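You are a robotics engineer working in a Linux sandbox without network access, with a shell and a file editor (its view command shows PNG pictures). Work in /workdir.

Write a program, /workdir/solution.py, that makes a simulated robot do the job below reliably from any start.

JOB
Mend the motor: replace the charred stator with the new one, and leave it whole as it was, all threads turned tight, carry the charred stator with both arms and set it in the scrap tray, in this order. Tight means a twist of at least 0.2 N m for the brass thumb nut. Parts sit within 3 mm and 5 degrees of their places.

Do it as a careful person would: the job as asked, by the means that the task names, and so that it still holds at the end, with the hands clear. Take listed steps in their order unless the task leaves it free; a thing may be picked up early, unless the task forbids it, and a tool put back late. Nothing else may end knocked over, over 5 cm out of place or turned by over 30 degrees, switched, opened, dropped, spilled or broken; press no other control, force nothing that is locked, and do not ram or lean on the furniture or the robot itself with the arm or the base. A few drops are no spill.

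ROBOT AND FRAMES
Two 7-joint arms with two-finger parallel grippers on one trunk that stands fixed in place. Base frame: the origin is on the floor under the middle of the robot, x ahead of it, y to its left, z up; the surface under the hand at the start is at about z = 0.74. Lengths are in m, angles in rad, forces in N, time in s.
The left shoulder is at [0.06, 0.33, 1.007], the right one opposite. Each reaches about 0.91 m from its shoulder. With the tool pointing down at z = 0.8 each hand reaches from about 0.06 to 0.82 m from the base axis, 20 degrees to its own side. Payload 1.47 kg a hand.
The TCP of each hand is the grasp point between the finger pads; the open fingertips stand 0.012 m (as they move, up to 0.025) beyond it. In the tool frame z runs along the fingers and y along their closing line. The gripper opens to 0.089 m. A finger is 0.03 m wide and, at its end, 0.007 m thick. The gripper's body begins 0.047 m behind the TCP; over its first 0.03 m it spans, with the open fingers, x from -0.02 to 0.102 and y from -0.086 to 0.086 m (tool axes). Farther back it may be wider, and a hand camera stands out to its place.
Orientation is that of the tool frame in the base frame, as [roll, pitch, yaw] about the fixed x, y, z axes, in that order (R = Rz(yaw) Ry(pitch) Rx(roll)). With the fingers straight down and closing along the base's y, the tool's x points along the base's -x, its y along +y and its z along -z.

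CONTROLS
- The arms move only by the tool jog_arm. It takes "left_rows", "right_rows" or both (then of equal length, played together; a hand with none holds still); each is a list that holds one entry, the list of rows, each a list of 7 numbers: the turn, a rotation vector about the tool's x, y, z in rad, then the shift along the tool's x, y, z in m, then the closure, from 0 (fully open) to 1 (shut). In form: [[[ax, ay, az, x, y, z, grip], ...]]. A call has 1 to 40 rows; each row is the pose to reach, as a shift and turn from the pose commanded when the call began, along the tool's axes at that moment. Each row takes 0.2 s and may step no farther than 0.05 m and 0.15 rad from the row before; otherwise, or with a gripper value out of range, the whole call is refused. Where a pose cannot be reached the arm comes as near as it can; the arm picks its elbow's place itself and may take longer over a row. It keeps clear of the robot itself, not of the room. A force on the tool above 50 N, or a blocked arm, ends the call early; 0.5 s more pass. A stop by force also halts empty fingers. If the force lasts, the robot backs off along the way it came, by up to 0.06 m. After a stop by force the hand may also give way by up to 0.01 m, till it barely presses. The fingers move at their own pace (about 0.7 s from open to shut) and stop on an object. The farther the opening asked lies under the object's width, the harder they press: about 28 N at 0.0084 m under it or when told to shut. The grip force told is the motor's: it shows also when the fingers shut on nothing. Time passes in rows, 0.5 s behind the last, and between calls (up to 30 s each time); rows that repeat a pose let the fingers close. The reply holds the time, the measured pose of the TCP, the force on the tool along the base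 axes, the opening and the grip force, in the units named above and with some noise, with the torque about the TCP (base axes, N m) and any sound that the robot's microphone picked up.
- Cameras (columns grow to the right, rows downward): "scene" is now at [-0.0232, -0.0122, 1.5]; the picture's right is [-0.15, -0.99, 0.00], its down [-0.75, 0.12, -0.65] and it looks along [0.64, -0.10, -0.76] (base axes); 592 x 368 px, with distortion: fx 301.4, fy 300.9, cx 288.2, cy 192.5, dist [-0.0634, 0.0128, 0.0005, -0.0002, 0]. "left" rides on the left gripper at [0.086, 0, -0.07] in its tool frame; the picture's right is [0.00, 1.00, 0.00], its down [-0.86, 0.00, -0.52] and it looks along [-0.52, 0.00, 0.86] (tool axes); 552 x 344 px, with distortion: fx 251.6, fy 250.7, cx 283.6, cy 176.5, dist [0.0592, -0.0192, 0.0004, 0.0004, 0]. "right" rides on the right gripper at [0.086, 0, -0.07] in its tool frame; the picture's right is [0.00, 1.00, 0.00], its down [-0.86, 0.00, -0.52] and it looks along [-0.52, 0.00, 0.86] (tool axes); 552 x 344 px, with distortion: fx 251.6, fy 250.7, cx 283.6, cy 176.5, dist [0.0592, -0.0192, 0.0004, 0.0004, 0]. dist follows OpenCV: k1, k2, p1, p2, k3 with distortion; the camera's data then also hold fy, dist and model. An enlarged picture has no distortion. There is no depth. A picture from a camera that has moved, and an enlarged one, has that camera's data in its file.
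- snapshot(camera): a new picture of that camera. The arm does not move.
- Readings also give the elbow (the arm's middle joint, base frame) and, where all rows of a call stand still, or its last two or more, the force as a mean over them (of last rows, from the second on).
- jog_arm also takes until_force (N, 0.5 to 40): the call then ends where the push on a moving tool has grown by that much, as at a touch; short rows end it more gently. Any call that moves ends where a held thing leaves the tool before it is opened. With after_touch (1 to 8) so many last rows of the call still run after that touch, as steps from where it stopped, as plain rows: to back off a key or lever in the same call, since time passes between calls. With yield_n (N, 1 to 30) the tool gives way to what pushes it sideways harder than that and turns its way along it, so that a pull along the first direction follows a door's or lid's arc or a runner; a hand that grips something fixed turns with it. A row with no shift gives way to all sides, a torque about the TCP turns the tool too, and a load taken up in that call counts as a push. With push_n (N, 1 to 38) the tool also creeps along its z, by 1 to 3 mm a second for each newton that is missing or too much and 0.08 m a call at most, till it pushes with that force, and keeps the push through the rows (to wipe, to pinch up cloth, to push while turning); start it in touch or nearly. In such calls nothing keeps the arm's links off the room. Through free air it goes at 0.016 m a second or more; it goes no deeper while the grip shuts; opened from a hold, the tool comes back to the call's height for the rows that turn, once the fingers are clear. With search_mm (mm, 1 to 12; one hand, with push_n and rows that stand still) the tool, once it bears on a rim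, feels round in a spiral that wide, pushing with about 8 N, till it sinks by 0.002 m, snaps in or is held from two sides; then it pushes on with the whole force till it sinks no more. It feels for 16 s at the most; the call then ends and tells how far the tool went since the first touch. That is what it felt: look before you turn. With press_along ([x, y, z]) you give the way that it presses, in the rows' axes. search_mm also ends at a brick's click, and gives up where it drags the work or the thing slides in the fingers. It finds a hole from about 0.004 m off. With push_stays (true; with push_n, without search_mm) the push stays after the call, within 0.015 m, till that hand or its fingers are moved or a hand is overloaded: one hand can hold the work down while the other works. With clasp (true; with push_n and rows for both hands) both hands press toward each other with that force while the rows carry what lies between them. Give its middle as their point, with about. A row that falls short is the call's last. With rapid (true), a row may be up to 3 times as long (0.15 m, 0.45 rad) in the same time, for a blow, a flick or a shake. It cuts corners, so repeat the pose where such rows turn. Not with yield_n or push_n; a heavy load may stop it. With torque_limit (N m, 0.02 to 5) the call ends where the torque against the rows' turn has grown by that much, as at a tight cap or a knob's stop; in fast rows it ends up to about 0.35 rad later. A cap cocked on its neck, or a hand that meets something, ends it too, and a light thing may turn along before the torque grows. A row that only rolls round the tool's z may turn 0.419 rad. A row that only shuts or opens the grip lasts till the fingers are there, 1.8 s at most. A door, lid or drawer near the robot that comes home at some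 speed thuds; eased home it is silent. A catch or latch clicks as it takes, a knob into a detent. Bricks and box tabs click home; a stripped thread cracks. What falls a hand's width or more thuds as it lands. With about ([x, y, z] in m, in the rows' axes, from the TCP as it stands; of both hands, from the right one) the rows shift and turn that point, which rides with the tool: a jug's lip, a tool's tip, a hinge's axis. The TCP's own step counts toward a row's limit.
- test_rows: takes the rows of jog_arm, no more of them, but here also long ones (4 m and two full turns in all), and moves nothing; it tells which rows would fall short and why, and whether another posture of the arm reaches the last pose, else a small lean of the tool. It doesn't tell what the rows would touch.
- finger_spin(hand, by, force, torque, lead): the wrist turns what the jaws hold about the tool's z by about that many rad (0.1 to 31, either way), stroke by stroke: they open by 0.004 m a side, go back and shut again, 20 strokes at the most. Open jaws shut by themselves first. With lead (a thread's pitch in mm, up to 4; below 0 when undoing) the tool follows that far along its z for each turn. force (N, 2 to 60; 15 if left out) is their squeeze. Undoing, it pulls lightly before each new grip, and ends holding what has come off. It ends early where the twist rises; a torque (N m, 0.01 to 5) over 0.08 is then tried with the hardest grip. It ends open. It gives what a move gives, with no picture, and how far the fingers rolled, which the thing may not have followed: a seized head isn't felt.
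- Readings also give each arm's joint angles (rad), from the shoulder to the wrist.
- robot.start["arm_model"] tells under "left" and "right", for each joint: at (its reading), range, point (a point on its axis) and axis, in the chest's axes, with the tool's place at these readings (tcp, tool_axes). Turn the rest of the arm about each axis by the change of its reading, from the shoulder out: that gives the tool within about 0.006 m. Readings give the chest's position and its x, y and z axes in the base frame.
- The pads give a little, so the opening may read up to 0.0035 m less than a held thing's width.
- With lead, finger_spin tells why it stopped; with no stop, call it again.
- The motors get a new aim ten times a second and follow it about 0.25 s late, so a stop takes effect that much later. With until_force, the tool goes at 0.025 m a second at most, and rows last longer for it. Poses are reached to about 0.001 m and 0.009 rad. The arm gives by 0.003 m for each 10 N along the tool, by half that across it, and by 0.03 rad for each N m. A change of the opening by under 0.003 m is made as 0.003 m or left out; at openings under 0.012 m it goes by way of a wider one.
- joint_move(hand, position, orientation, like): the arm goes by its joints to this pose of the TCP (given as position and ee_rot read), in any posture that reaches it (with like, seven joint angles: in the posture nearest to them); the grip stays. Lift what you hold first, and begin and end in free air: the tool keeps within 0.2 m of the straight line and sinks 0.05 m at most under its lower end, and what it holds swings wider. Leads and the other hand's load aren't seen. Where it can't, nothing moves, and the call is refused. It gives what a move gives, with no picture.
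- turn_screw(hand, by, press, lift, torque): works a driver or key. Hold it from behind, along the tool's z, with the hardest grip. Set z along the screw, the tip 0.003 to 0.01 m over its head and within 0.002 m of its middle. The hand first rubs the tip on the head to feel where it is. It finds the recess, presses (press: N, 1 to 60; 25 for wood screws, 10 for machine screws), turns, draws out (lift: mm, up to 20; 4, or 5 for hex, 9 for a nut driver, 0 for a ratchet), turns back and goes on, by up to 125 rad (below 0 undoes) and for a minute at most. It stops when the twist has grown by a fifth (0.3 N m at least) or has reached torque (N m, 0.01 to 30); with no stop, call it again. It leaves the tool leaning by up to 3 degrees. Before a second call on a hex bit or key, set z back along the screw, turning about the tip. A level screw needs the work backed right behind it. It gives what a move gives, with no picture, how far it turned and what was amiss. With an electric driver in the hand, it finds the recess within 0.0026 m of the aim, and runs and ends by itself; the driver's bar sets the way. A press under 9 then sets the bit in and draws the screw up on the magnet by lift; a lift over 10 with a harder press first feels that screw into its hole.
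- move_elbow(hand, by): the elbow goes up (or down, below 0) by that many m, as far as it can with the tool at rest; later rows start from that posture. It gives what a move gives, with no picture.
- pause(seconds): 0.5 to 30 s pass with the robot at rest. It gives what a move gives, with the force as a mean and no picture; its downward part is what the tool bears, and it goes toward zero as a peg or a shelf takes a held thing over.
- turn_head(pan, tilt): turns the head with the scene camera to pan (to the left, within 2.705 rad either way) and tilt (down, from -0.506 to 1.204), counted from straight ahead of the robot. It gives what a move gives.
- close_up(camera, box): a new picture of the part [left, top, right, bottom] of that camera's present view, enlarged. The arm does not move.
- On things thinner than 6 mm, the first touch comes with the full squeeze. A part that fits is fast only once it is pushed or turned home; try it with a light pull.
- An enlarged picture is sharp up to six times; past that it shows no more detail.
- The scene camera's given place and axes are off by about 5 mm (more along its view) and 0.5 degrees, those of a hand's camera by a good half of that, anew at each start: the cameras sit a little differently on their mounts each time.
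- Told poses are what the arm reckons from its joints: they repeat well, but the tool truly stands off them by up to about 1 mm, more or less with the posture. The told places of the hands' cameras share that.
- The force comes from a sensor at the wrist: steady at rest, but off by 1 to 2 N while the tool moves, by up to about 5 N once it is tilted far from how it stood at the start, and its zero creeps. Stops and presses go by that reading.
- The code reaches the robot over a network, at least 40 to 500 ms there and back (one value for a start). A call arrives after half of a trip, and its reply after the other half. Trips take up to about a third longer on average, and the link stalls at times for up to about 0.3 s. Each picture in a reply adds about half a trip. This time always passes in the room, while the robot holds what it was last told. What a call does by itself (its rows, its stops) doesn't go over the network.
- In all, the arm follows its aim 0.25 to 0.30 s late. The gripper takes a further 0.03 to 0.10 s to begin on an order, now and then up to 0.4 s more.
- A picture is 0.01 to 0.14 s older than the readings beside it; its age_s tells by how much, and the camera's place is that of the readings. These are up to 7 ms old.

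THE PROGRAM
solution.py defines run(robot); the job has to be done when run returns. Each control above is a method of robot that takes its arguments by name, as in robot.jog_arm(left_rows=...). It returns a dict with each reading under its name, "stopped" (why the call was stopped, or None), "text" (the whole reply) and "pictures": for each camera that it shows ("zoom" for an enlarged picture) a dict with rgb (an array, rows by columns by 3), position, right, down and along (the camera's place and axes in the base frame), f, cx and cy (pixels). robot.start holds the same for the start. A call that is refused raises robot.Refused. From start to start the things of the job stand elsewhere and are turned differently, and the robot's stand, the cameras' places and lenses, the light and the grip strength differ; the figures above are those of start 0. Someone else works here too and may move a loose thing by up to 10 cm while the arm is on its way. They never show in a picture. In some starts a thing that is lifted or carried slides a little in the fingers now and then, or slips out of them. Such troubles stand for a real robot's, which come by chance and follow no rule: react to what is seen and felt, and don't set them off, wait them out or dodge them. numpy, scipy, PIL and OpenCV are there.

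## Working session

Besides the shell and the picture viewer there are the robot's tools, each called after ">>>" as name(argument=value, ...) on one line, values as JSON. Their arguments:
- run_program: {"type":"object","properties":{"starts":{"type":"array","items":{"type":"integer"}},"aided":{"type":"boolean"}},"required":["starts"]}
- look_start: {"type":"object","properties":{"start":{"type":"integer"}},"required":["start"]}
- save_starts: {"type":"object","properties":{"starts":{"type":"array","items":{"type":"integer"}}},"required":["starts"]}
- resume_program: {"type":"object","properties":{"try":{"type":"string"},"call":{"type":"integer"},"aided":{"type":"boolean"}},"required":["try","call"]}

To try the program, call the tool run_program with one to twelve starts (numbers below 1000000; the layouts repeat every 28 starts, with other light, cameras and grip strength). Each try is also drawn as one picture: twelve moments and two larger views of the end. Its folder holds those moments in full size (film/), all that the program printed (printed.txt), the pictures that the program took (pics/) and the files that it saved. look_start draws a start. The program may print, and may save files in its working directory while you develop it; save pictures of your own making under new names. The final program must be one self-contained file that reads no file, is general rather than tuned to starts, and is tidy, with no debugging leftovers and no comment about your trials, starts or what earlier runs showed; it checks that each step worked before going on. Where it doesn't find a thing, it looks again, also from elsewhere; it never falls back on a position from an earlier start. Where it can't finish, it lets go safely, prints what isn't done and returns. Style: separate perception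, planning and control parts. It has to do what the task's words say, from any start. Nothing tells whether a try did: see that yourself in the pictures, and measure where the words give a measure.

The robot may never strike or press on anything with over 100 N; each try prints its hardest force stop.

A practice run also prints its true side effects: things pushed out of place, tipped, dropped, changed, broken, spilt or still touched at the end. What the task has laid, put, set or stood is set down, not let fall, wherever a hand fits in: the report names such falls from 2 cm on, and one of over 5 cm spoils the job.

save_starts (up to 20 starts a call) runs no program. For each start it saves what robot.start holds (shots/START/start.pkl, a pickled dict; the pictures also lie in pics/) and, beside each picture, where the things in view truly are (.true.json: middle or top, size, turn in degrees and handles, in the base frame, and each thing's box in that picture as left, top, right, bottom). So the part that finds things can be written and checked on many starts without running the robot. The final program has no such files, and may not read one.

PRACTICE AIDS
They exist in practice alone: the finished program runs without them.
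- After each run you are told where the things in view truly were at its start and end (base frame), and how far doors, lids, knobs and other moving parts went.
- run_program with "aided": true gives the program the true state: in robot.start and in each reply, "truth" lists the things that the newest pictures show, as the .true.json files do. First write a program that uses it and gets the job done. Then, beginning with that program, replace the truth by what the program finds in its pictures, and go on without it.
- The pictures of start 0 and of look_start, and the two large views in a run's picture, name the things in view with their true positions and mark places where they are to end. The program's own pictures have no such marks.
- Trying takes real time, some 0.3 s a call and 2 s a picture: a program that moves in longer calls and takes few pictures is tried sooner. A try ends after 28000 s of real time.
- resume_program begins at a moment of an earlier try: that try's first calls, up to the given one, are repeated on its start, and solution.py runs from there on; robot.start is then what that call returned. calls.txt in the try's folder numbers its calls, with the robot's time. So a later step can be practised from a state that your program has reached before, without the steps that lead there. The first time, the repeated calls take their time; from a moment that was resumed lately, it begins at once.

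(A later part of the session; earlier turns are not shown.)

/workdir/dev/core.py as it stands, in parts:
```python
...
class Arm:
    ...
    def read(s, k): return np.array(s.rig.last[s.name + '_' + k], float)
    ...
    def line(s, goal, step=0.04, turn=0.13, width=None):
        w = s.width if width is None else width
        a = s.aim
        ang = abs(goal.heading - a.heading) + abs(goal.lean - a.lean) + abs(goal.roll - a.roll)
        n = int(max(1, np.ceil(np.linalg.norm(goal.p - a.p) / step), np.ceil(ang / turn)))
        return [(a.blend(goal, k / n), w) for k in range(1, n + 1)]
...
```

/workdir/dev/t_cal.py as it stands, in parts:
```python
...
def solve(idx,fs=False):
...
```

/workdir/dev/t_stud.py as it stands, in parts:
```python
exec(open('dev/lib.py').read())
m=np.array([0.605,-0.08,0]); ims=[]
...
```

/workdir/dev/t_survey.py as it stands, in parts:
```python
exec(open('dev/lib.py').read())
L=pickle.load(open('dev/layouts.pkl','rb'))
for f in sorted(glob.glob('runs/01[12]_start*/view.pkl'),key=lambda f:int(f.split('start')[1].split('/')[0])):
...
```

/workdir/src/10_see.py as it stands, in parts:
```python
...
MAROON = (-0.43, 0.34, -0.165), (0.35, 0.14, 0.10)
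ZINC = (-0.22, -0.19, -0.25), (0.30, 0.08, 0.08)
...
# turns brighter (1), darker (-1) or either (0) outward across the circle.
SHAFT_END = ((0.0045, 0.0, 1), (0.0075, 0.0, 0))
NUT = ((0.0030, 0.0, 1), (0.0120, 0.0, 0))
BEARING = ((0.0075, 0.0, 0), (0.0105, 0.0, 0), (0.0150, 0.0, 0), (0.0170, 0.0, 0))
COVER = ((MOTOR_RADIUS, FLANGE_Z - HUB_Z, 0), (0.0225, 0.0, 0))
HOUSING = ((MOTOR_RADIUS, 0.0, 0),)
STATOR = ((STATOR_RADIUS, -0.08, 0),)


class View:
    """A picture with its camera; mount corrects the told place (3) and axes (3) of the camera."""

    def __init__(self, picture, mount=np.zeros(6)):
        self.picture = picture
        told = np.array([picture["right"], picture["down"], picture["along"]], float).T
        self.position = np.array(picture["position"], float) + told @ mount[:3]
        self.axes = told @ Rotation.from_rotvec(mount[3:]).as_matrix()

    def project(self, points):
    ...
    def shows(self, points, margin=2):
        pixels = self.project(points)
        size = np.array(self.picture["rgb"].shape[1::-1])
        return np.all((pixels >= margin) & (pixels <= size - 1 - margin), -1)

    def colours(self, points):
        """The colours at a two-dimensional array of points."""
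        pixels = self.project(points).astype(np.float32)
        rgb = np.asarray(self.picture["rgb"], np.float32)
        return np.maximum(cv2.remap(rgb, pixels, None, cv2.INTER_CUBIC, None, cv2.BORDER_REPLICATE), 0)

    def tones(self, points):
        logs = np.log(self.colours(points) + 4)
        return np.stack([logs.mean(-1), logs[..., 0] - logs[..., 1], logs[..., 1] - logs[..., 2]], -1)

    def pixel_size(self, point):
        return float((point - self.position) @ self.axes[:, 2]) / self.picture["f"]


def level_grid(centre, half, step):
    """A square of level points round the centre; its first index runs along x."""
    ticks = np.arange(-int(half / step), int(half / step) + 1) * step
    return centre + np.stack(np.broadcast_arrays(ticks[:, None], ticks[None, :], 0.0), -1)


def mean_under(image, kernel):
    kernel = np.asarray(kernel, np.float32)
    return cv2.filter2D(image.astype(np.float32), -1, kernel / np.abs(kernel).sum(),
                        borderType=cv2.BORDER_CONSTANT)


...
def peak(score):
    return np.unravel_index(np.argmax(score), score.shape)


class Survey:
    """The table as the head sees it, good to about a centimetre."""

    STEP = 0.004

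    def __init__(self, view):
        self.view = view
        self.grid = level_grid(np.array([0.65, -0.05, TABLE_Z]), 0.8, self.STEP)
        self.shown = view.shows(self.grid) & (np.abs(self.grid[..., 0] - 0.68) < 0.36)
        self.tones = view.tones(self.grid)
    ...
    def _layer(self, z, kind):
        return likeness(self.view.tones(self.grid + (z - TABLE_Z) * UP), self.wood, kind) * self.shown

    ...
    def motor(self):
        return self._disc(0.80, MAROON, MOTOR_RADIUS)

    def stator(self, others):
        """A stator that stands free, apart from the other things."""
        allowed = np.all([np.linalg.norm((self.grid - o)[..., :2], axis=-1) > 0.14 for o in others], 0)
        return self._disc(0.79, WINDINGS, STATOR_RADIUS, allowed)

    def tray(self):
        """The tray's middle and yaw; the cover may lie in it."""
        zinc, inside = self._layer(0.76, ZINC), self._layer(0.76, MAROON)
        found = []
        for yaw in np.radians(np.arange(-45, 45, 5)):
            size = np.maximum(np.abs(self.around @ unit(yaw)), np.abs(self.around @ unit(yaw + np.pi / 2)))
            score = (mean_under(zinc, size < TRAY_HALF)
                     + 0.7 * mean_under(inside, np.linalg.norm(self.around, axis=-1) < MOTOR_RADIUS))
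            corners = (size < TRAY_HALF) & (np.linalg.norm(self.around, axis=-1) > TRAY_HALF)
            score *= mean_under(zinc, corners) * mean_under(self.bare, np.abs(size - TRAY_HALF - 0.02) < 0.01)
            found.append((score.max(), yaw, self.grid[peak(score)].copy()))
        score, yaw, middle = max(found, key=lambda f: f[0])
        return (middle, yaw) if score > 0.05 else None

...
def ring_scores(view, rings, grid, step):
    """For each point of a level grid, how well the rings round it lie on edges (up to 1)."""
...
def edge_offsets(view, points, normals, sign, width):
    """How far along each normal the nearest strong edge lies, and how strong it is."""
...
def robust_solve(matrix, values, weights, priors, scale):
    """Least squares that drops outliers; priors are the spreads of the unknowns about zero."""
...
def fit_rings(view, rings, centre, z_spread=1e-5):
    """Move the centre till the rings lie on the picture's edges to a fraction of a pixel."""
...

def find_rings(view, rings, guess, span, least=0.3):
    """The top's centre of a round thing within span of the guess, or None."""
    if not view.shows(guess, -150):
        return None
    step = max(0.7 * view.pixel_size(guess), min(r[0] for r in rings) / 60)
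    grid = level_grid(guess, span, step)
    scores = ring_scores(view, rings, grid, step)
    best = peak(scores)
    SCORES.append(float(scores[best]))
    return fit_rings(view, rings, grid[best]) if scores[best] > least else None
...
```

View /workdir/pics/a.png

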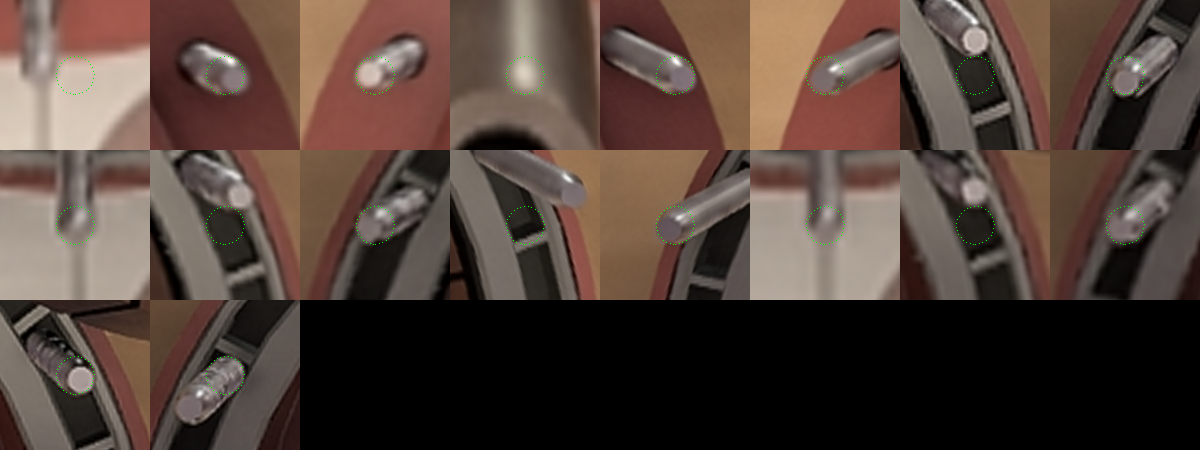

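```bash
cd /workdir; cat > src/00_head.py <<'E'
"""Mend the fan motor: swap its charred stator for the new one and scrap the charred one.

The file has four parts: perception (pictures to places), planning (places to poses), control
(poses to robot calls) and the job, which runs the steps in their order and checks each one.
Lengths are in m, angles in rad, forces in N. Places are in the robot's base frame, and the place
of a round thing is the middle of its top.
"""
from dataclasses import dataclass, replace

import cv2
import numpy as np
from scipy.optimize import least_squares
from scipy.spatial.transform import Rotation

UP = np.array([0.0, 0.0, 1.0])
THIRD = 2 * np.pi / 3

# Sizes of the things. A name that ends in _Z is the height of a top above the floor.
TABLE_Z = 0.74
MOTOR_RADIUS, STUD_CIRCLE = 0.098, 0.088
RIM_Z, FLANGE_Z, BEARING_Z, STUD_Z = 0.793, 0.797, 0.810, 0.811
NUT_Z, HUB_Z, SHAFT_Z = 0.825, 0.829, 0.865
NUT_HEIGHT, BEARING_HEIGHT, COVER_HEIGHT, STATOR_HEIGHT = 0.028, 0.011, 0.036, 0.12
STATOR_RADIUS, STATOR_WEIGHT, COVER_WEIGHT = 0.076, 17.0, 3.2
BLOCK_RADIUS, BLOCK_Z, BLOCK_LIFT = 0.045, 0.77, 0.014
TRAY_HALF, TRAY_WALL, TRAY_RIM_Z, TRAY_FLOOR_Z = 0.11, 0.003, 0.775, 0.744
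LEAD, THREAD_TURN = 0.001 / (2 * np.pi), 40.0  # rise per rad, and the turn from loose to seated
TIGHT = 0.2  # N m


class Trouble(Exception):
    """A step that could not be done."""


def unit(angle):
    """The level unit vector with this bearing."""
    return np.array([np.cos(angle), np.sin(angle), 0.0])


def wrap(angle, period=2 * np.pi):
    return (angle + period / 2) % period - period / 2


def at_height(points, z):
    return np.asarray(points) * [1, 1, 0] + z * UP


def apart(a, b):
    """The level distance between points."""
    return np.linalg.norm((np.asarray(a) - b)[..., :2], axis=-1)


def direction(start, end):
    """The bearing of the way from start to end."""
    way = np.asarray(end) - start
    return np.arctan2(way[..., 1], way[..., 0])


def triad(centre, yaw, z):
    """The three places on the stud circle."""
    return [at_height(centre + STUD_CIRCLE * unit(yaw + k * THIRD), z) for k in range(3)]


@dataclass(frozen=True)
class Tray:
    """The square tray; its yaw lies within 45 degrees of straight ahead."""

    middle: np.ndarray
    yaw: float

    @property
    def axes(self):
        """The normals of its far wall and of its left wall."""
        return np.array([unit(self.yaw), unit(self.yaw + np.pi / 2)])

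    def distance(self, points):
        beyond = np.abs((np.asarray(points) - self.middle) @ self.axes.T) - TRAY_HALF
        return np.linalg.norm(np.maximum(beyond, 0), axis=-1)

    def slid(self, legs):
        return Tray(self.middle + np.asarray(legs) @ self.axes, self.yaw)
E
python3 - <<'E'
s=open('/workdir/src/10_see.py').read()
a=s.index('SHAFT_END = '); b=s.index('class View')
s=s[:a]+'''SHAFT_END = ((0.0045, 0.0, 1), (0.0075, 0.0, 0))
NUT = ((0.0030, 0.0, 1), (0.0120, 0.0, 0))
STUD = ((0.0020, 0.0, 0), (0.0030, -0.001, 0))
HOLE = ((0.0040, 0.0, 0),)
BEARING = ((0.0083, 0.0, 1), (0.0168, 0.0, 0))
COVER = ((0.0085, 0.0, 0), (0.0225, -0.0035, 0), (MOTOR_RADIUS, FLANGE_Z - HUB_Z, 0))
HOUSING = ((0.078, -0.001, 0), (0.085, 0.0, 0), (0.0945, 0.0, 0), (MOTOR_RADIUS, 0.0, 0))
STATOR = SHAFT_END + ((STATOR_RADIUS, -0.08, 0),)
MOTOR = SHAFT_END + ((MOTOR_RADIUS, FLANGE_Z - SHAFT_Z, 0),)
BLOCK = ((0.0085, 0.0, 1), (BLOCK_RADIUS, 0.0, 0))


'''+s[b:]
s=s.replace('''        """The tray's middle and yaw; the cover may lie in it."""
        zinc, inside = self._layer(0.76, ZINC), self._layer(0.76, MAROON)
''','''        zinc = self._layer(0.76, ZINC)
''').replace('''            size = np.maximum(np.abs(self.around @ unit(yaw)), np.abs(self.around @ unit(yaw + np.pi / 2)))
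            score = (mean_under(zinc, size < TRAY_HALF)
                     + 0.7 * mean_under(inside, np.linalg.norm(self.around, axis=-1) < MOTOR_RADIUS))
            corners = (size < TRAY_HALF) & (np.linalg.norm(self.around, axis=-1) > TRAY_HALF)
            score *= mean_under(zinc, corners) * mean_under(self.bare, np.abs(size - TRAY_HALF - 0.02) < 0.01)
''','''            size = square_size(self.around, yaw)
            corners = (size < TRAY_HALF) & (np.linalg.norm(self.around, axis=-1) > TRAY_HALF)
            score = (mean_under(zinc, size < TRAY_HALF) * mean_under(zinc, corners)
                     * mean_under(self.bare, np.abs(size - TRAY_HALF - 0.02) < 0.01))
''').replace("return (middle, yaw) if score > 0.05 else None","return Tray(middle, yaw) if score > 0.05 else None")
s=s.replace('''class Survey:''','''def square_size(offsets, yaw):
    """Half the side of the square of this yaw on which each offset lies."""
    return np.maximum(np.abs(offsets @ unit(yaw)), np.abs(offsets @ unit(yaw + np.pi / 2)))


class Survey:''').replace("good to about a centimetre","good to a few centimetres")
s=s.replace('''    def stator(self, others):
        """A stator that stands free, apart from the other things."""
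        allowed = np.all([np.linalg.norm((self.grid - o)[..., :2], axis=-1) > 0.14 for o in others], 0)
''','''    def stator(self, others):
        """The stator that stands free, apart from the other things."""
        allowed = np.all([apart(self.grid, other) > 0.14 for other in others], 0)
''')
a=s.index('def find_rings')
s=s[:a]+'''def find_rings(view, rings, guess, span, others=()):
    """The place of a round thing within span of the guess and apart from the others, or None."""
    if not view.shows(guess, -150):
        return None
    step = max(0.7 * view.pixel_size(guess), min(ring[0] for ring in rings) / 60)
    grid = level_grid(guess, span, step)
    scores = ring_scores(view, rings, grid, step)
    for other in others:
        scores[apart(grid, other) < 0.02] = 0
    best = peak(scores)
    return fit_rings(view, rings, grid[best]) if scores[best] > LEAST_SCORE else None


def find_triad(view, rings, centre):
    """The yaw of three round things on the stud circle about the centre."""
    step = 0.7 * view.pixel_size(centre)
    grid = level_grid(centre, STUD_CIRCLE + 0.004, step)
    slack = np.ones((2 * int(0.0012 / step) + 1,) * 2)
    scores = cv2.dilate(ring_scores(view, rings, grid, step).astype(np.float32), slack)
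    yaws = np.arange(-THIRD / 2, THIRD / 2, 0.002)
    angles = yaws[:, None] + THIRD * np.arange(3)
    cells = np.rint(STUD_CIRCLE / step * np.array([np.cos(angles), np.sin(angles)])).astype(int)
    total = scores[tuple(cells + len(grid) // 2)].sum(1)
    return yaws[np.argmax(np.convolve(np.tile(total, 3), np.ones(9), "same")[len(yaws):-len(yaws)])]


def triad_yaw(centre, guess, points):
    """The yaw that the points found on the stud circle give, or None if there are none."""
    errors = [wrap(direction(centre, point) - guess, THIRD) for point in points
              if point is not None and abs(apart(point, centre) - STUD_CIRCLE) < 0.0025]
    return guess + np.median(errors) if errors else None


def find_tray(view, guess, span, turn):
    """The tray by the line between its grey rim and the warm wood round it, or None."""
    step, middle = 0.003, at_height(guess.middle, TRAY_RIM_Z)
    grid, around = level_grid(middle, span + 0.18, step), level_grid(np.zeros(3), 0.18, step)
    warmth, shown = view.tones(grid)[..., 1:].sum(-1), view.shows(grid)
    warmth = np.clip(warmth, *np.percentile(warmth[shown], [10, 70]))
    warmth = (warmth - (warmth.min() + warmth.max()) / 2) * shown
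    found = []
    for yaw in guess.yaw + np.arange(-turn, turn, 0.03):
        beyond = square_size(around, yaw) - TRAY_HALF
        score = mean_under(warmth, np.sign(beyond) * (np.abs(beyond) < 0.012)) * (apart(grid, middle) < span)
        found.append((score.max(), yaw, grid[peak(score)]))
    score, yaw, middle = max(found, key=lambda f: f[0])
    if score < 0.06:
        return None
    for width in (0.007, 0.005, 0.004):
        normals = np.repeat([unit(yaw + k * np.pi / 2) for k in range(4)], 40, 0)
        along = np.tile(np.linspace(-0.085, 0.085, 40), 4)
        points = middle + TRAY_HALF * normals + along[:, None] * np.cross(UP, normals)
        offsets, strength = edge_offsets(view, points, normals, 0, width)
        *shift, twist, _ = robust_solve(np.c_[normals[:, :2], -along, np.ones(len(along))], offsets,
                                        strength, [0.01, 0.01, 0.1, 0.003], 0.0015)
        middle, yaw = middle + [*shift, 0], yaw + twist
    return Tray(at_height(middle, TABLE_Z), wrap(yaw, np.pi / 2))


def crossing(rays):
    """The point nearest to rays, each given by two points."""
    matrix, values = np.zeros((3, 3)), np.zeros(3)
    for origin, through in rays:
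        way = (through - origin) / np.linalg.norm(through - origin)
        across = np.eye(3) - np.outer(way, way)
        matrix, values = matrix + across, values + across @ origin
    return np.linalg.solve(matrix, values)


def fit_mount(pictures, shaft, yaw):
    """How a hand camera sits on its mount, from pictures of the shut motor at several rolls.

    Gives the mount, the motor's middle and its yaw, or None if too few marks were seen.
    """
    def marks(centre, turn, play=np.zeros(3)):
        return [at_height(centre + play, SHAFT_Z)] + triad(centre, turn, NUT_Z)

    seen = []
    for picture in pictures:
        view = View(picture)
        for index, mark in enumerate(marks(shaft, yaw)):
            found = find_rings(view, NUT if index else SHAFT_END, mark, 0.012)
            if found is not None:
                seen.append((picture, index, view.project(found)))

    def misses(x):
        points = marks(shaft + [*x[6:8], 0], yaw + x[8], np.r_[x[9:], 0])
        pixels = [View(picture, x[:6]).project(points[index]) - pixel for picture, index, pixel in seen]
        return np.r_[x / ([0.003] * 3 + [0.006] * 3 + [0.05, 0.05, 0.5, 0.0003, 0.0003]), np.ravel(pixels) / 0.3]

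    rough = least_squares(misses, np.zeros(11), x_scale=0.001, loss="soft_l1")
    fit = least_squares(misses, rough.x, x_scale=0.001, loss="cauchy", f_scale=2.0)
    if np.sum(np.linalg.norm(fit.fun[11:].reshape(-1, 2), axis=1) < 2.5) < 8:
        return None
    return fit.x[:6], shaft + [*fit.x[6:8], 0], yaw + fit.x[8]
'''
s=s.replace('''BLOCK = ((0.0085, 0.0, 1), (BLOCK_RADIUS, 0.0, 0))
''','''BLOCK = ((0.0085, 0.0, 1), (BLOCK_RADIUS, 0.0, 0))
LEAST_SCORE = 0.33
''')
open('/workdir/src/10_see.py','w').write(s)
E
cat > src/20_plan.py <<'E'


# ------------------------------------------------------------------------------------------------
# Planning
# ------------------------------------------------------------------------------------------------

SIDE = {"left": 1, "right": -1}
OPEN = 0.089
REACH = 0.628  # from shoulder to wrist, a little short of a straight arm
WRIST_TURN = 2.85  # of the heading, either way from the arm's bearing
TRAVEL_Z = 0.935  # a hand at this height clears all that stands on the table
CAMERA, CAMERA_LEAN = np.array([0.086, 0.0, -0.07]), 0.54  # at this lean it looks straight down
FREE_SHIFT = 0.03  # what was moved no farther than this needs no putting back

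# The gripper's knuckles, body and camera as balls in the tool frame: x, y, z, radius.
GRIPPER = np.array([[0, 0.04, -0.06, 0.022], [0, -0.04, -0.06, 0.022], [0, 0, -0.10, 0.04],
                    [0.05, 0, -0.072, 0.025], [0.085, 0, -0.072, 0.025], [0.085, 0, -0.10, 0.025]])


class Pose:
    """A pose of the tool. The camera stands out toward the heading, the fingers lean that way by
    lean, and roll turns the tool about the fingers' axis. The position may be many points."""

    def __init__(self, position, heading, lean=0.0, roll=0.0):
        self.position, self.angles = np.array(position, float), np.array([heading, lean, roll], float)
        self.axes = Rotation.from_euler("ZYZ", [heading, np.pi - lean, np.pi + roll]).as_matrix()

    def shifted(self, shift):
        return Pose(self.position + shift, *self.angles)

    def backed(self, distance):
        return self.shifted(-distance * self.axes[:, 2])

    def blend(self, other, share):
        return Pose(self.position + share * (other.position - self.position),
                    *(self.angles + share * (other.angles - self.angles)))


def shoulder(hand):
    return np.array([0.06, 0.33 * SIDE[hand], 1.007])


def bearing(hand, points):
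    return direction(shoulder(hand), points)


def stretch(hand, pose):
    """How far the wrist is from the shoulder at this pose; infinite where it cannot turn so far."""
    axis = pose.axes[:, 2]
    way = pose.position - 0.2468 * axis - shoulder(hand)
    length = np.hypot(way @ axis, np.linalg.norm(np.cross(way, axis), axis=-1) - 0.076)
    return np.where(np.abs(pose.angles[0] - bearing(hand, pose.position)) < WRIST_TURN, length, np.inf)


def within_reach(hand, pose, limit=REACH + 0.012):
    """The pose, drawn toward the shoulder if it lies too far out."""
    while limit < stretch(hand, pose) < np.inf:
        pose = pose.shifted(-0.002 * unit(bearing(hand, pose.position)))
    return pose


def room(pose, posts):
    """The gap between the gripper and the nearest post; a post is its top's middle and a radius."""
    balls = pose.position + GRIPPER[:, :3] @ pose.axes.T
    gaps = [np.hypot(np.maximum(apart(balls, top) - radius, 0), np.maximum(balls[:, 2] - top[2], 0))
            - GRIPPER[:, 3] for top, radius in posts]
    return np.min(gaps, initial=1.0)


def look_pose(hand, target, rise=0.0, aside=0.0):
    """The pose at which the hand's camera looks straight down on the target, or beside it."""
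    heading = bearing(hand, target)
    camera = at_height(target, max(target[2] + 0.165, 1.005) + rise) + aside * unit(heading + np.pi / 2)
    pose = Pose(camera, heading, CAMERA_LEAN)
    return within_reach(hand, pose.shifted(-pose.axes @ CAMERA), REACH)


@dataclass(frozen=True)
class Pinch:
    """How one hand holds an upright thing of this width, with the fingers down to this depth."""

    hand: str
    width: float
    depth: float
    lean: float = 0.0
    turn: float = 0.0  # of the hand's heading from the thing's
    gap: float = 0.006  # between each open finger and the thing

    def pose(self, top, heading):
        heading = heading + self.turn
        ahead = 0.015 * np.cos(self.lean) * np.clip(1.3 * self.lean, 0, 0.65)
        tips = top + ahead * unit(heading) + (0.015 * abs(np.sin(self.lean)) - self.depth) * UP
        beyond = np.interp(self.width, [0.025, 0.045, 0.06, OPEN], [0.025, 0.0235, 0.021, 0.0123])
        return Pose(tips, heading, self.lean).backed(beyond)


NUT_PINCH = Pinch("right", 0.0245, 0.0155, gap=0.005)
BEARING_PINCH = Pinch("right", 0.035, 0.009)
COVER_PINCH = Pinch("left", 0.045, 0.018, gap=0.008)
SHAFT_PINCH = Pinch("right", 0.015, 0.04, gap=0.012)
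WALL_PINCH = Pinch("left", TRAY_WALL, 0.018)


def both_hands(upper):
    """The grip in which both hands hold a stator's shaft from opposite sides, one over the other."""
    return tuple(replace(SHAFT_PINCH, hand=hand, turn=0.0 if hand == "left" else -np.pi,
                         depth=0.0306 if hand == upper else 0.0645,
                         lean=-np.pi / 4 if hand == upper else -np.pi / 6) for hand in SIDE)


BOTH_HEADINGS = np.radians(np.arange(45, 136, 5))


def effort(grip, places, heading):
    """The greatest stretch of an arm that holds a thing at each of these places in turn."""
    return np.max([stretch(pinch.hand, pinch.pose(top, heading)) for pinch in grip for top in places], 0)


def least_effort(grip, places):
    return np.min([effort(grip, places, heading) for heading in BOTH_HEADINGS], 0)


def best_heading(grip, places, headings, posts=()):
    """The heading that keeps the arms in reach and the grippers off the posts, and its merit."""
    def merit(heading):
        spare = REACH - effort(grip, places, heading)
        gap = min(room(pinch.pose(places[0], heading).backed(back), posts)
                  for pinch in grip for back in (0.0, 0.03, 0.06))
        return 3 * min(spare, 0) + min(gap - 0.015, 0) + 0.02 * min(spare, 0.04) - 1e-5 * abs(heading - middle)

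    middle = np.mean(headings)
    heading = max(headings, key=merit)
    return heading, merit(heading)


def free_heading(pinch, places, posts):
    """The best heading for one hand on a round thing."""
    return best_heading((pinch,), places, bearing(pinch.hand, places[0]) + np.linspace(-2.4, 2.4, 33), posts)[0]


def leaning(pinch, places, headings=None):
    """The pinch with the least lean that reaches all the places, at all the headings if given."""
    for lean in np.arange(0.0, 0.71, 0.05):
        pinch = replace(pinch, lean=lean)
        if all(effort((pinch,), [top], heading) < REACH for top in places
               for heading in headings or [bearing(pinch.hand, top)]):
            break
    return pinch


def nearer_hand(point):
    return min(SIDE, key=lambda hand: apart(shoulder(hand), point))


def plan_strokes(nut, least=0.85):
    """The pinch that turns this nut, and the least and greatest heading of its strokes."""
    hand = nearer_hand(nut)
    ahead, places = bearing(hand, nut), [at_height(nut, NUT_Z + 0.02)]
    pinch = leaning(replace(NUT_PINCH, hand=hand), places, [ahead - least, ahead + least])
    for half in np.arange(2.4, 0.3, -0.05):
        if max(effort((pinch,), places, ahead + side * half) for side in (-1, 1)) < REACH:
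            break
    half = min(half, 1.0) if pinch.lean else half
    return pinch, ahead - half, ahead + half


def plan_carry(start, goal, height, posts):
    """The two-hand grip for a stator's way from start to goal, and its heading at both ends."""
    plans = []
    for upper in SIDE:
        grip = both_hands(upper)
        (first, merit), (last, other) = [best_heading(grip, [top, at_height(top, height)], BOTH_HEADINGS, posts)
                                         for top in (start, goal)]
        plans.append((merit + other, grip, first, last))
    merit, *plan = max(plans, key=lambda p: p[0])
    if merit < -0.05:
        raise Trouble("the hands cannot both reach the stator's shaft")
    return plan


STAND_Z = TABLE_Z + STATOR_HEIGHT  # of a stator that stands on the table
SCRAP_Z = TRAY_FLOOR_Z + STATOR_HEIGHT
OVER_MOTOR_Z, OVER_TRAY_Z = STUD_Z + 0.008 + STATOR_HEIGHT, TRAY_RIM_Z + 0.012 + STATOR_HEIGHT


def two_hands_reach(points, low, high, uppers=tuple(SIDE)):
    places = [at_height(points, low), at_height(points, high)]
    return np.min([least_effort(both_hands(upper), places) for upper in uppers], 0) < REACH - 0.003


def scrap_place(tray):
    """Where in the tray the stator goes: toward the right arm, with room for a finger in front."""
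    toward = unit(bearing("right", tray.middle) + np.pi) @ tray.axes.T
    return at_height(tray.middle + np.clip(0.04 * toward, [-0.006, -0.02], [0.006, 0.02]) @ tray.axes, SCRAP_Z)


class Bench:
    """What is known of the table: the things on it and the spots kept free for later steps."""

    def __init__(self, motor, stator, tray, front):
        self.motor, self.yaw, self.tray, self.front = motor, 0.0, tray, front
        self.stators = {"new": stator}  # those outside the motor
        self.parked = {}  # nuts and the bearing
        self.kept = {}

    def posts(self, without=None):
        """What a gripper could meet above the table."""
        posts = [(at_height(self.motor, SHAFT_Z), 0.008), (at_height(self.motor, HUB_Z), 0.023),
                 (at_height(self.motor, BEARING_Z), 0.075), (at_height(self.motor, FLANGE_Z), MOTOR_RADIUS)]
        posts += [(nut, 0.012) for nut in triad(self.motor, self.yaw, NUT_Z)]
        for top in self.stators.values():
            posts += [(top, 0.008), (top - 0.07 * UP, STATOR_RADIUS)]
        return [post for post in posts if without is None or apart(post[0], without) > 0.01]

    def on_table(self, points):
        """How far the points lie behind the table's front edge."""
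        return points[..., 0] - self.front

    def tray_moves(self, discs):
        """All slides of the tray, along its two axes in turn, that bring it in reach of both hands."""
        ticks = np.arange(-0.15, 0.101, 0.01)
        moves = [np.array([a, b]) for a in ticks for b in ticks]
        places = np.array([scrap_place(self.tray.slid(legs)) for legs in moves])
        for legs, reached in zip(moves, two_hands_reach(places, SCRAP_Z, OVER_TRAY_Z, ["right"])):
            way = [self.tray.slid(legs * share) for share in ((0.5, 0), (1, 0), (1, 0.5), (1, 1))]
            corner = TRAY_HALF * np.abs(self.tray.axes[:, 0]).sum()
            gap = min([min(tray.distance(top) - radius for top, radius in discs) for tray in way]
                      + [self.on_table(tray.middle) - corner + 0.04 for tray in way])
            if reached:
                yield legs, gap

    def plan_tray(self):
        """The slide of the tray, and with it a spot where the charred stator can wait."""
        if "charred" in self.stators:
            spots = self.stators["charred"][None]
            discs, free = [(self.motor, MOTOR_RADIUS), (spots[0], STATOR_RADIUS)], np.ones(1)
        else:
            spots = level_grid(at_height(self.motor, STAND_Z) + [-0.13, 0.1, 0], 0.15, 0.005).reshape(-1, 3)
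            spots = spots[(spots[:, 0] < self.motor[0] - 0.03) & two_hands_reach(spots, STAND_Z, OVER_MOTOR_Z)]
            free = np.minimum(apart(spots, self.motor) - MOTOR_RADIUS - STATOR_RADIUS, self.on_table(spots) - 0.01)
            free = np.minimum(free, apart(spots, self.stators["new"]) - 2 * STATOR_RADIUS - 0.1)
            discs = [(self.motor, MOTOR_RADIUS)]
        plans = []
        for legs, gap in self.tray_moves(discs):
            gaps = np.minimum(free, self.tray.slid(legs).distance(spots) - STATOR_RADIUS)
            best = np.argmax(np.minimum(gaps, 0.025) + 0.002 * spots[:, 1])
            cost = 0.04 * np.linalg.norm(legs) + 0.001 * np.sum(np.abs(legs) > 0.005)
            plans.append((min(gap, gaps[best], 0.02) - cost, legs, spots[best]))
        if not plans:
            raise Trouble("the tray cannot be brought in reach of both hands")
        return max(plans, key=lambda plan: plan[0])[1:]

    def plan_stage(self):
        """The nearest spot at which both hands reach the new stator; its own if they do there."""
        start = self.stators["new"]
        spots = level_grid(start, 0.25, 0.005).reshape(-1, 3)
        reached = two_hands_reach(spots, start[2], OVER_MOTOR_Z)
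        if reached[len(spots) // 2]:
            return start
        discs = [(self.motor, MOTOR_RADIUS + 0.005)] + [(top, 0.018) for top in self.parked.values()]
        discs += [(top, STATOR_RADIUS) for name, top in self.stators.items() if name != "new"]
        gap = self.on_table(spots) - BLOCK_RADIUS
        for share in (0.4, 0.7, 1.0):
            for top, radius in discs:
                gap = np.minimum(gap, apart(start + share * (spots - start), top) - radius - STATOR_RADIUS)
        spot = spots[np.argmax(np.minimum(gap, 0.015) - 0.1 * apart(spots, start) + reached)]
        return spot + 0.01 * unit(direction(start, spot))

    def plan_park(self, pinch, height):
        """A free spot before the motor for a small part of this height."""
        spots = level_grid(at_height(self.motor, TABLE_Z + height), 0.34, 0.005).reshape(-1, 3)
        spots = spots[(spots[:, 0] < self.motor[0] - 0.11) & (self.on_table(spots) > 0.028)]
        discs = [(self.motor, MOTOR_RADIUS)] + [(top, 0.008) for top in self.parked.values()]
        discs += [(top, STATOR_RADIUS) for top in (*self.stators.values(), *self.kept.values())]
        gap = np.min([apart(spots, top) - radius for top, radius in discs] + [self.tray.distance(spots)], 0)
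        merit = np.minimum(gap, 0.042) - 0.02 * apart(spots, self.kept["charred"])
        return next(spot for spot in spots[np.argsort(-merit)]
                    if effort((pinch,), [spot], bearing(pinch.hand, spot)) < REACH)
E
cat > dev/lib.py <<'E'
import pickle,glob,json,sys,time
for _f in sorted(glob.glob('src/*.py')): exec(open(_f).read())
np.set_printoptions(precision=4,suppress=True,linewidth=200)
def load(f):
    f=glob.glob(f+'*.png')[0] if not f.endswith('.png') else f
    p=json.load(open(f[:-4]+'.json')); p['rgb']=cv2.imread(f)[:,:,::-1].copy(); return p
def draw(view,rings,c,half=0.02,size=200):
    step=2*half/size
    im=view.colours(level_grid(np.array(c,float),half+1e-6,step))[:size,:size,::-1].clip(0,255).astype(np.uint8).copy()
    for r,dz,s in rings:
        for a in np.arange(0,6.28,0.2):
            X=c+dz*UP+r*unit(a); d=X-view.position; Y=view.position+d*(c[2]-view.position[2])/d[2]
            i,j=np.round((Y-c)[:2]/step+size/2).astype(int)
            if 0<=i<size and 0<=j<size: im[i,j]=(0,255,0)
    return im
def sheet(ims,cols,out='pics/a.png'):
    ims=list(ims)
    while len(ims)%cols: ims.append(np.zeros_like(ims[0]))
    cv2.imwrite(out,np.vstack([np.hstack(ims[k:k+cols]) for k in range(0,len(ims),cols)]))
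E
cat > dev/t_plan.py <<'E'
exec(open('dev/lib.py').read())
L=pickle.load(open('dev/layouts.pkl','rb')); ims=[]
for s,l in L.items():
    t0=time.time()
    m=np.r_[l['m'][:2],SHAFT_Z]; n=np.r_[l['n'][:2],0.874]; tr=Tray(np.r_[l['t'][:2],TABLE_Z],wrap(np.radians(l['t'][2]),np.pi/2))
    b=Bench(m,n,tr,m[0]-0.195)
    legs,P=b.plan_tray(); b.tray=tr.slid(legs); b.kept['charred']=P
    S=b.plan_stage(); b.kept['new']=S
    info=[]
    for k,nut in enumerate(triad(m,0,NUT_Z)):
        p,lo,hi=plan_strokes(nut); b.parked[k]=b.plan_park(p,NUT_HEIGHT); info.append(f'{p.hand[0]}{p.lean:.2f}/{(hi-lo)/2:.2f}')
    p=leaning(replace(BEARING_PINCH,hand=nearer_hand(m)),[at_height(m,0.885)]); b.parked['b']=b.plan_park(p,BEARING_HEIGHT); info.append(f'b{p.hand[0]}{p.lean:.2f}')
    c=leaning(COVER_PINCH,[at_height(m,0.915),at_height(b.tray.middle,0.915)]); info.append(f'c{c.lean:.2f}')
    def pc(a,g,h,posts):
        grip,f,la=plan_carry(a,g,h,posts); up=min(grip,key=lambda p:p.depth).hand[0]
        e=max(effort(grip,[a,at_height(a,h)],f),effort(grip,[g,at_height(g,h)],la))
        r=min(room(p.pose(t,hh).backed(bk),posts) for p in grip for t,hh in ((a,f),(g,la)) for bk in (0,0.03,0.06))
        return f'{up}{np.degrees(f):.0f}>{np.degrees(la):.0f} {e:.3f} {r*1000:.0f}'
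    b.stators['new']=S
    info.append(pc(m,P,OVER_MOTOR_Z,[(S,0.008)])); b.stators={'charred':P}
    info.append(pc(S,m,OVER_MOTOR_Z,[(P,0.008)])); b.stators={}
    info.append(pc(P,scrap_place(b.tray),OVER_TRAY_Z,b.posts()))
    print(s,np.round(legs,2),'S%.0f'%(1000*apart(S,n)),' | '.join(info),'%.1fs'%(time.time()-t0))
    im=np.full((150,330,3),255,np.uint8); px=lambda p:(int(180-(p[1]-m[1])*330),int(65-(p[0]-m[0])*330))
    cv2.line(im,(0,px([m[0]-0.195,0])[1]),(330,px([m[0]-0.195,0])[1]),(0,0,0))
    for c,r,col in [(m,0.098,(0,0,150)),(n,0.076,(150,150,150)),(S,0.076,(0,150,0)),(P,0.076,(0,0,0)),(scrap_place(b.tray),0.076,(200,150,0))]+[(v,0.0175 if k=='b' else 0.012,(0,150,200)) for k,v in b.parked.items()]: cv2.circle(im,px(c),int(r*330),col)
    for t,col in ((tr,(170,170,170)),(b.tray,(200,0,0))):
        cv2.polylines(im,[np.array([px(t.middle+np.array(q)@t.axes*0.11) for q in ((1,1),(1,-1),(-1,-1),(-1,1))])],True,col)
    cv2.putText(im,str(s),(300,20),0,0.5,(0,0,0)); ims.append(im)
sheet(ims,4)
E
python3 dev/t_plan.py
```

```text
0 [0.   0.02] S0 r0.00/2.40 | r0.00/2.40 | r0.00/2.40 | br0.00 | c0.00 | l90>90 0.521 92 | l110>90 0.624 108 | r90>90 0.559 46 0.7s
1 [0. 0.] S0 r0.35/0.90 | l0.00/2.40 | r0.00/2.40 | br0.00 | c0.05 | l90>90 0.551 111 | l90>90 0.568 130 | r90>65 0.616 60 0.6s
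2 [-0.01  0.  ] S0 r0.10/0.95 | r0.00/2.40 | r0.00/2.40 | br0.00 | c0.30 | l90>90 0.586 73 | l110>90 0.617 142 | r90>80 0.617 42 0.6s
3 [-0.04  0.  ] S153 r0.40/0.85 | r0.00/2.40 | r0.00/2.40 | br0.00 | c0.45 | l100>90 0.606 76 | l115>100 0.615 103 | r90>80 0.622 45 0.6s
4 [-0.06  0.  ] S42 r0.20/0.90 | r0.00/2.40 | r0.00/2.40 | br0.00 | c0.15 | l90>90 0.567 48 | l115>90 0.616 133 | r90>65 0.624 66 0.6s
5 [-0.04 -0.03] S0 r0.20/0.90 | r0.00/2.40 | r0.00/2.40 | br0.00 | c0.15 | l90>90 0.567 105 | l110>90 0.587 127 | r90>65 0.621 61 0.7s
6 [0. 0.] S0 r0.00/2.40 | r0.00/2.40 | r0.00/2.40 | br0.00 | c0.15 | l90>90 0.542 79 | l100>90 0.582 142 | r90>75 0.580 85 0.7s
7 [-0.04 -0.04] S0 r0.65/0.85 | l0.00/2.40 | r0.00/2.40 | br0.10 | c0.25 | l90>90 0.599 58 | l115>90 0.599 112 | r90>65 0.625 52 0.7s
8 [-0.04 -0.07] S0 r0.35/0.90 | l0.00/2.40 | r0.00/2.40 | br0.00 | c0.05 | l90>90 0.551 54 | l100>90 0.581 123 | r90>65 0.623 53 0.6s
9 [0. 0.] S92 r0.40/0.85 | r0.00/2.40 | r0.00/2.40 | br0.00 | c0.45 | l100>90 0.606 80 | l115>100 0.614 95 | r90>75 0.590 55 0.7s
10 [-0.1  0. ] S156 r0.35/0.90 | r0.00/2.40 | r0.00/2.40 | br0.00 | c0.60 | l105>90 0.616 109 | l110>105 0.616 98 | r90>75 0.617 78 0.6s
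11 [0. 0.] S73 r0.10/0.95 | r0.00/2.40 | r0.00/2.40 | br0.00 | c0.30 | l90>90 0.586 74 | l110>90 0.615 128 | r90>90 0.585 58 0.7s
12 [ 0.   -0.04] S0 l0.05/0.90 | l0.00/2.40 | r0.00/2.40 | bl0.00 | c0.00 | l90>90 0.520 79 | l90>90 0.545 132 | r90>70 0.623 65 0.7s
13 [-0.01  0.  ] S56 r0.10/0.95 | r0.00/2.40 | r0.00/2.40 | br0.00 | c0.30 | l90>90 0.586 66 | l110>90 0.615 142 | r90>75 0.619 85 0.7s
14 [-0.06  0.  ] S0 r0.35/0.90 | l0.00/2.40 | r0.00/2.40 | br0.00 | c0.05 | l90>90 0.551 31 | l115>90 0.591 116 | r90>65 0.623 52 0.6s
15 [-0.01  0.  ] S133 r0.35/0.90 | r0.00/2.40 | r0.00/2.40 | br0.00 | c0.60 | l105>90 0.616 127 | l110>105 0.616 104 | r90>70 0.620 85 0.7s
16 [0. 0.] S48 r0.55/0.90 | r0.00/2.40 | r0.00/2.40 | br0.05 | c0.35 | l95>90 0.600 48 | l115>95 0.615 109 | r90>70 0.588 56 0.6s
17 [-0.08  0.  ] S121 r0.40/0.85 | r0.00/2.40 | r0.00/2.40 | br0.00 | c0.45 | l100>90 0.606 85 | l110>100 0.620 102 | r90>80 0.618 36 0.6s
18 [-0.08  0.  ] S42 r0.55/0.90 | r0.00/2.40 | r0.00/2.40 | br0.05 | c0.35 | l95>90 0.600 92 | l115>95 0.612 110 | r90>65 0.616 52 0.6s
19 [0. 0.] S0 r0.20/0.90 | r0.00/2.40 | r0.00/2.40 | br0.00 | c0.15 | l90>90 0.567 105 | l100>90 0.586 109 | r90>85 0.584 51 0.6s
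20 [-0.07 -0.07] S0 l0.35/0.85 | l0.00/2.40 | r0.00/2.40 | bl0.00 | c0.00 | l90>90 0.566 117 | l90>90 0.576 111 | r90>65 0.620 47 0.6s
21 [-0.01  0.  ] S24 r0.55/0.90 | r0.00/2.40 | r0.00/2.40 | br0.05 | c0.35 | l95>90 0.600 43 | l115>95 0.613 106 | r90>70 0.616 50 0.6s
22 [0. 0.] S0 r0.35/0.90 | l0.00/2.40 | r0.00/2.40 | br0.00 | c0.05 | l90>90 0.551 66 | l105>90 0.584 132 | r90>65 0.615 65 0.7s
23 [-0.05 -0.04] S21 r0.55/0.90 | r0.00/2.40 | r0.00/2.40 | br0.05 | c0.35 | l95>90 0.600 127 | l110>95 0.615 115 | r90>65 0.624 56 0.7s
24 [0. 0.] S167 r0.35/0.90 | r0.00/2.40 | r0.00/2.40 | br0.00 | c0.60 | l105>90 0.616 100 | l110>105 0.616 91 | r90>85 0.621 55 0.7s
25 [0. 0.] S0 r0.05/1.00 | l0.00/2.40 | r0.00/2.40 | br0.00 | c0.00 | l90>90 0.504 82 | l110>90 0.601 138 | r90>65 0.596 66 0.7s
26 [0.   0.01] S21 r0.35/0.90 | l0.00/2.40 | r0.00/2.40 | br0.00 | c0.05 | l90>90 0.551 93 | l115>90 0.613 111 | r90>70 0.583 37 0.7s
27 [0. 0.] S127 r0.10/0.95 | r0.00/2.40 | r0.00/2.40 | br0.00 | c0.30 | l90>90 0.586 61 | l110>90 0.615 147 | r90>70 0.620 87 1.0s
```

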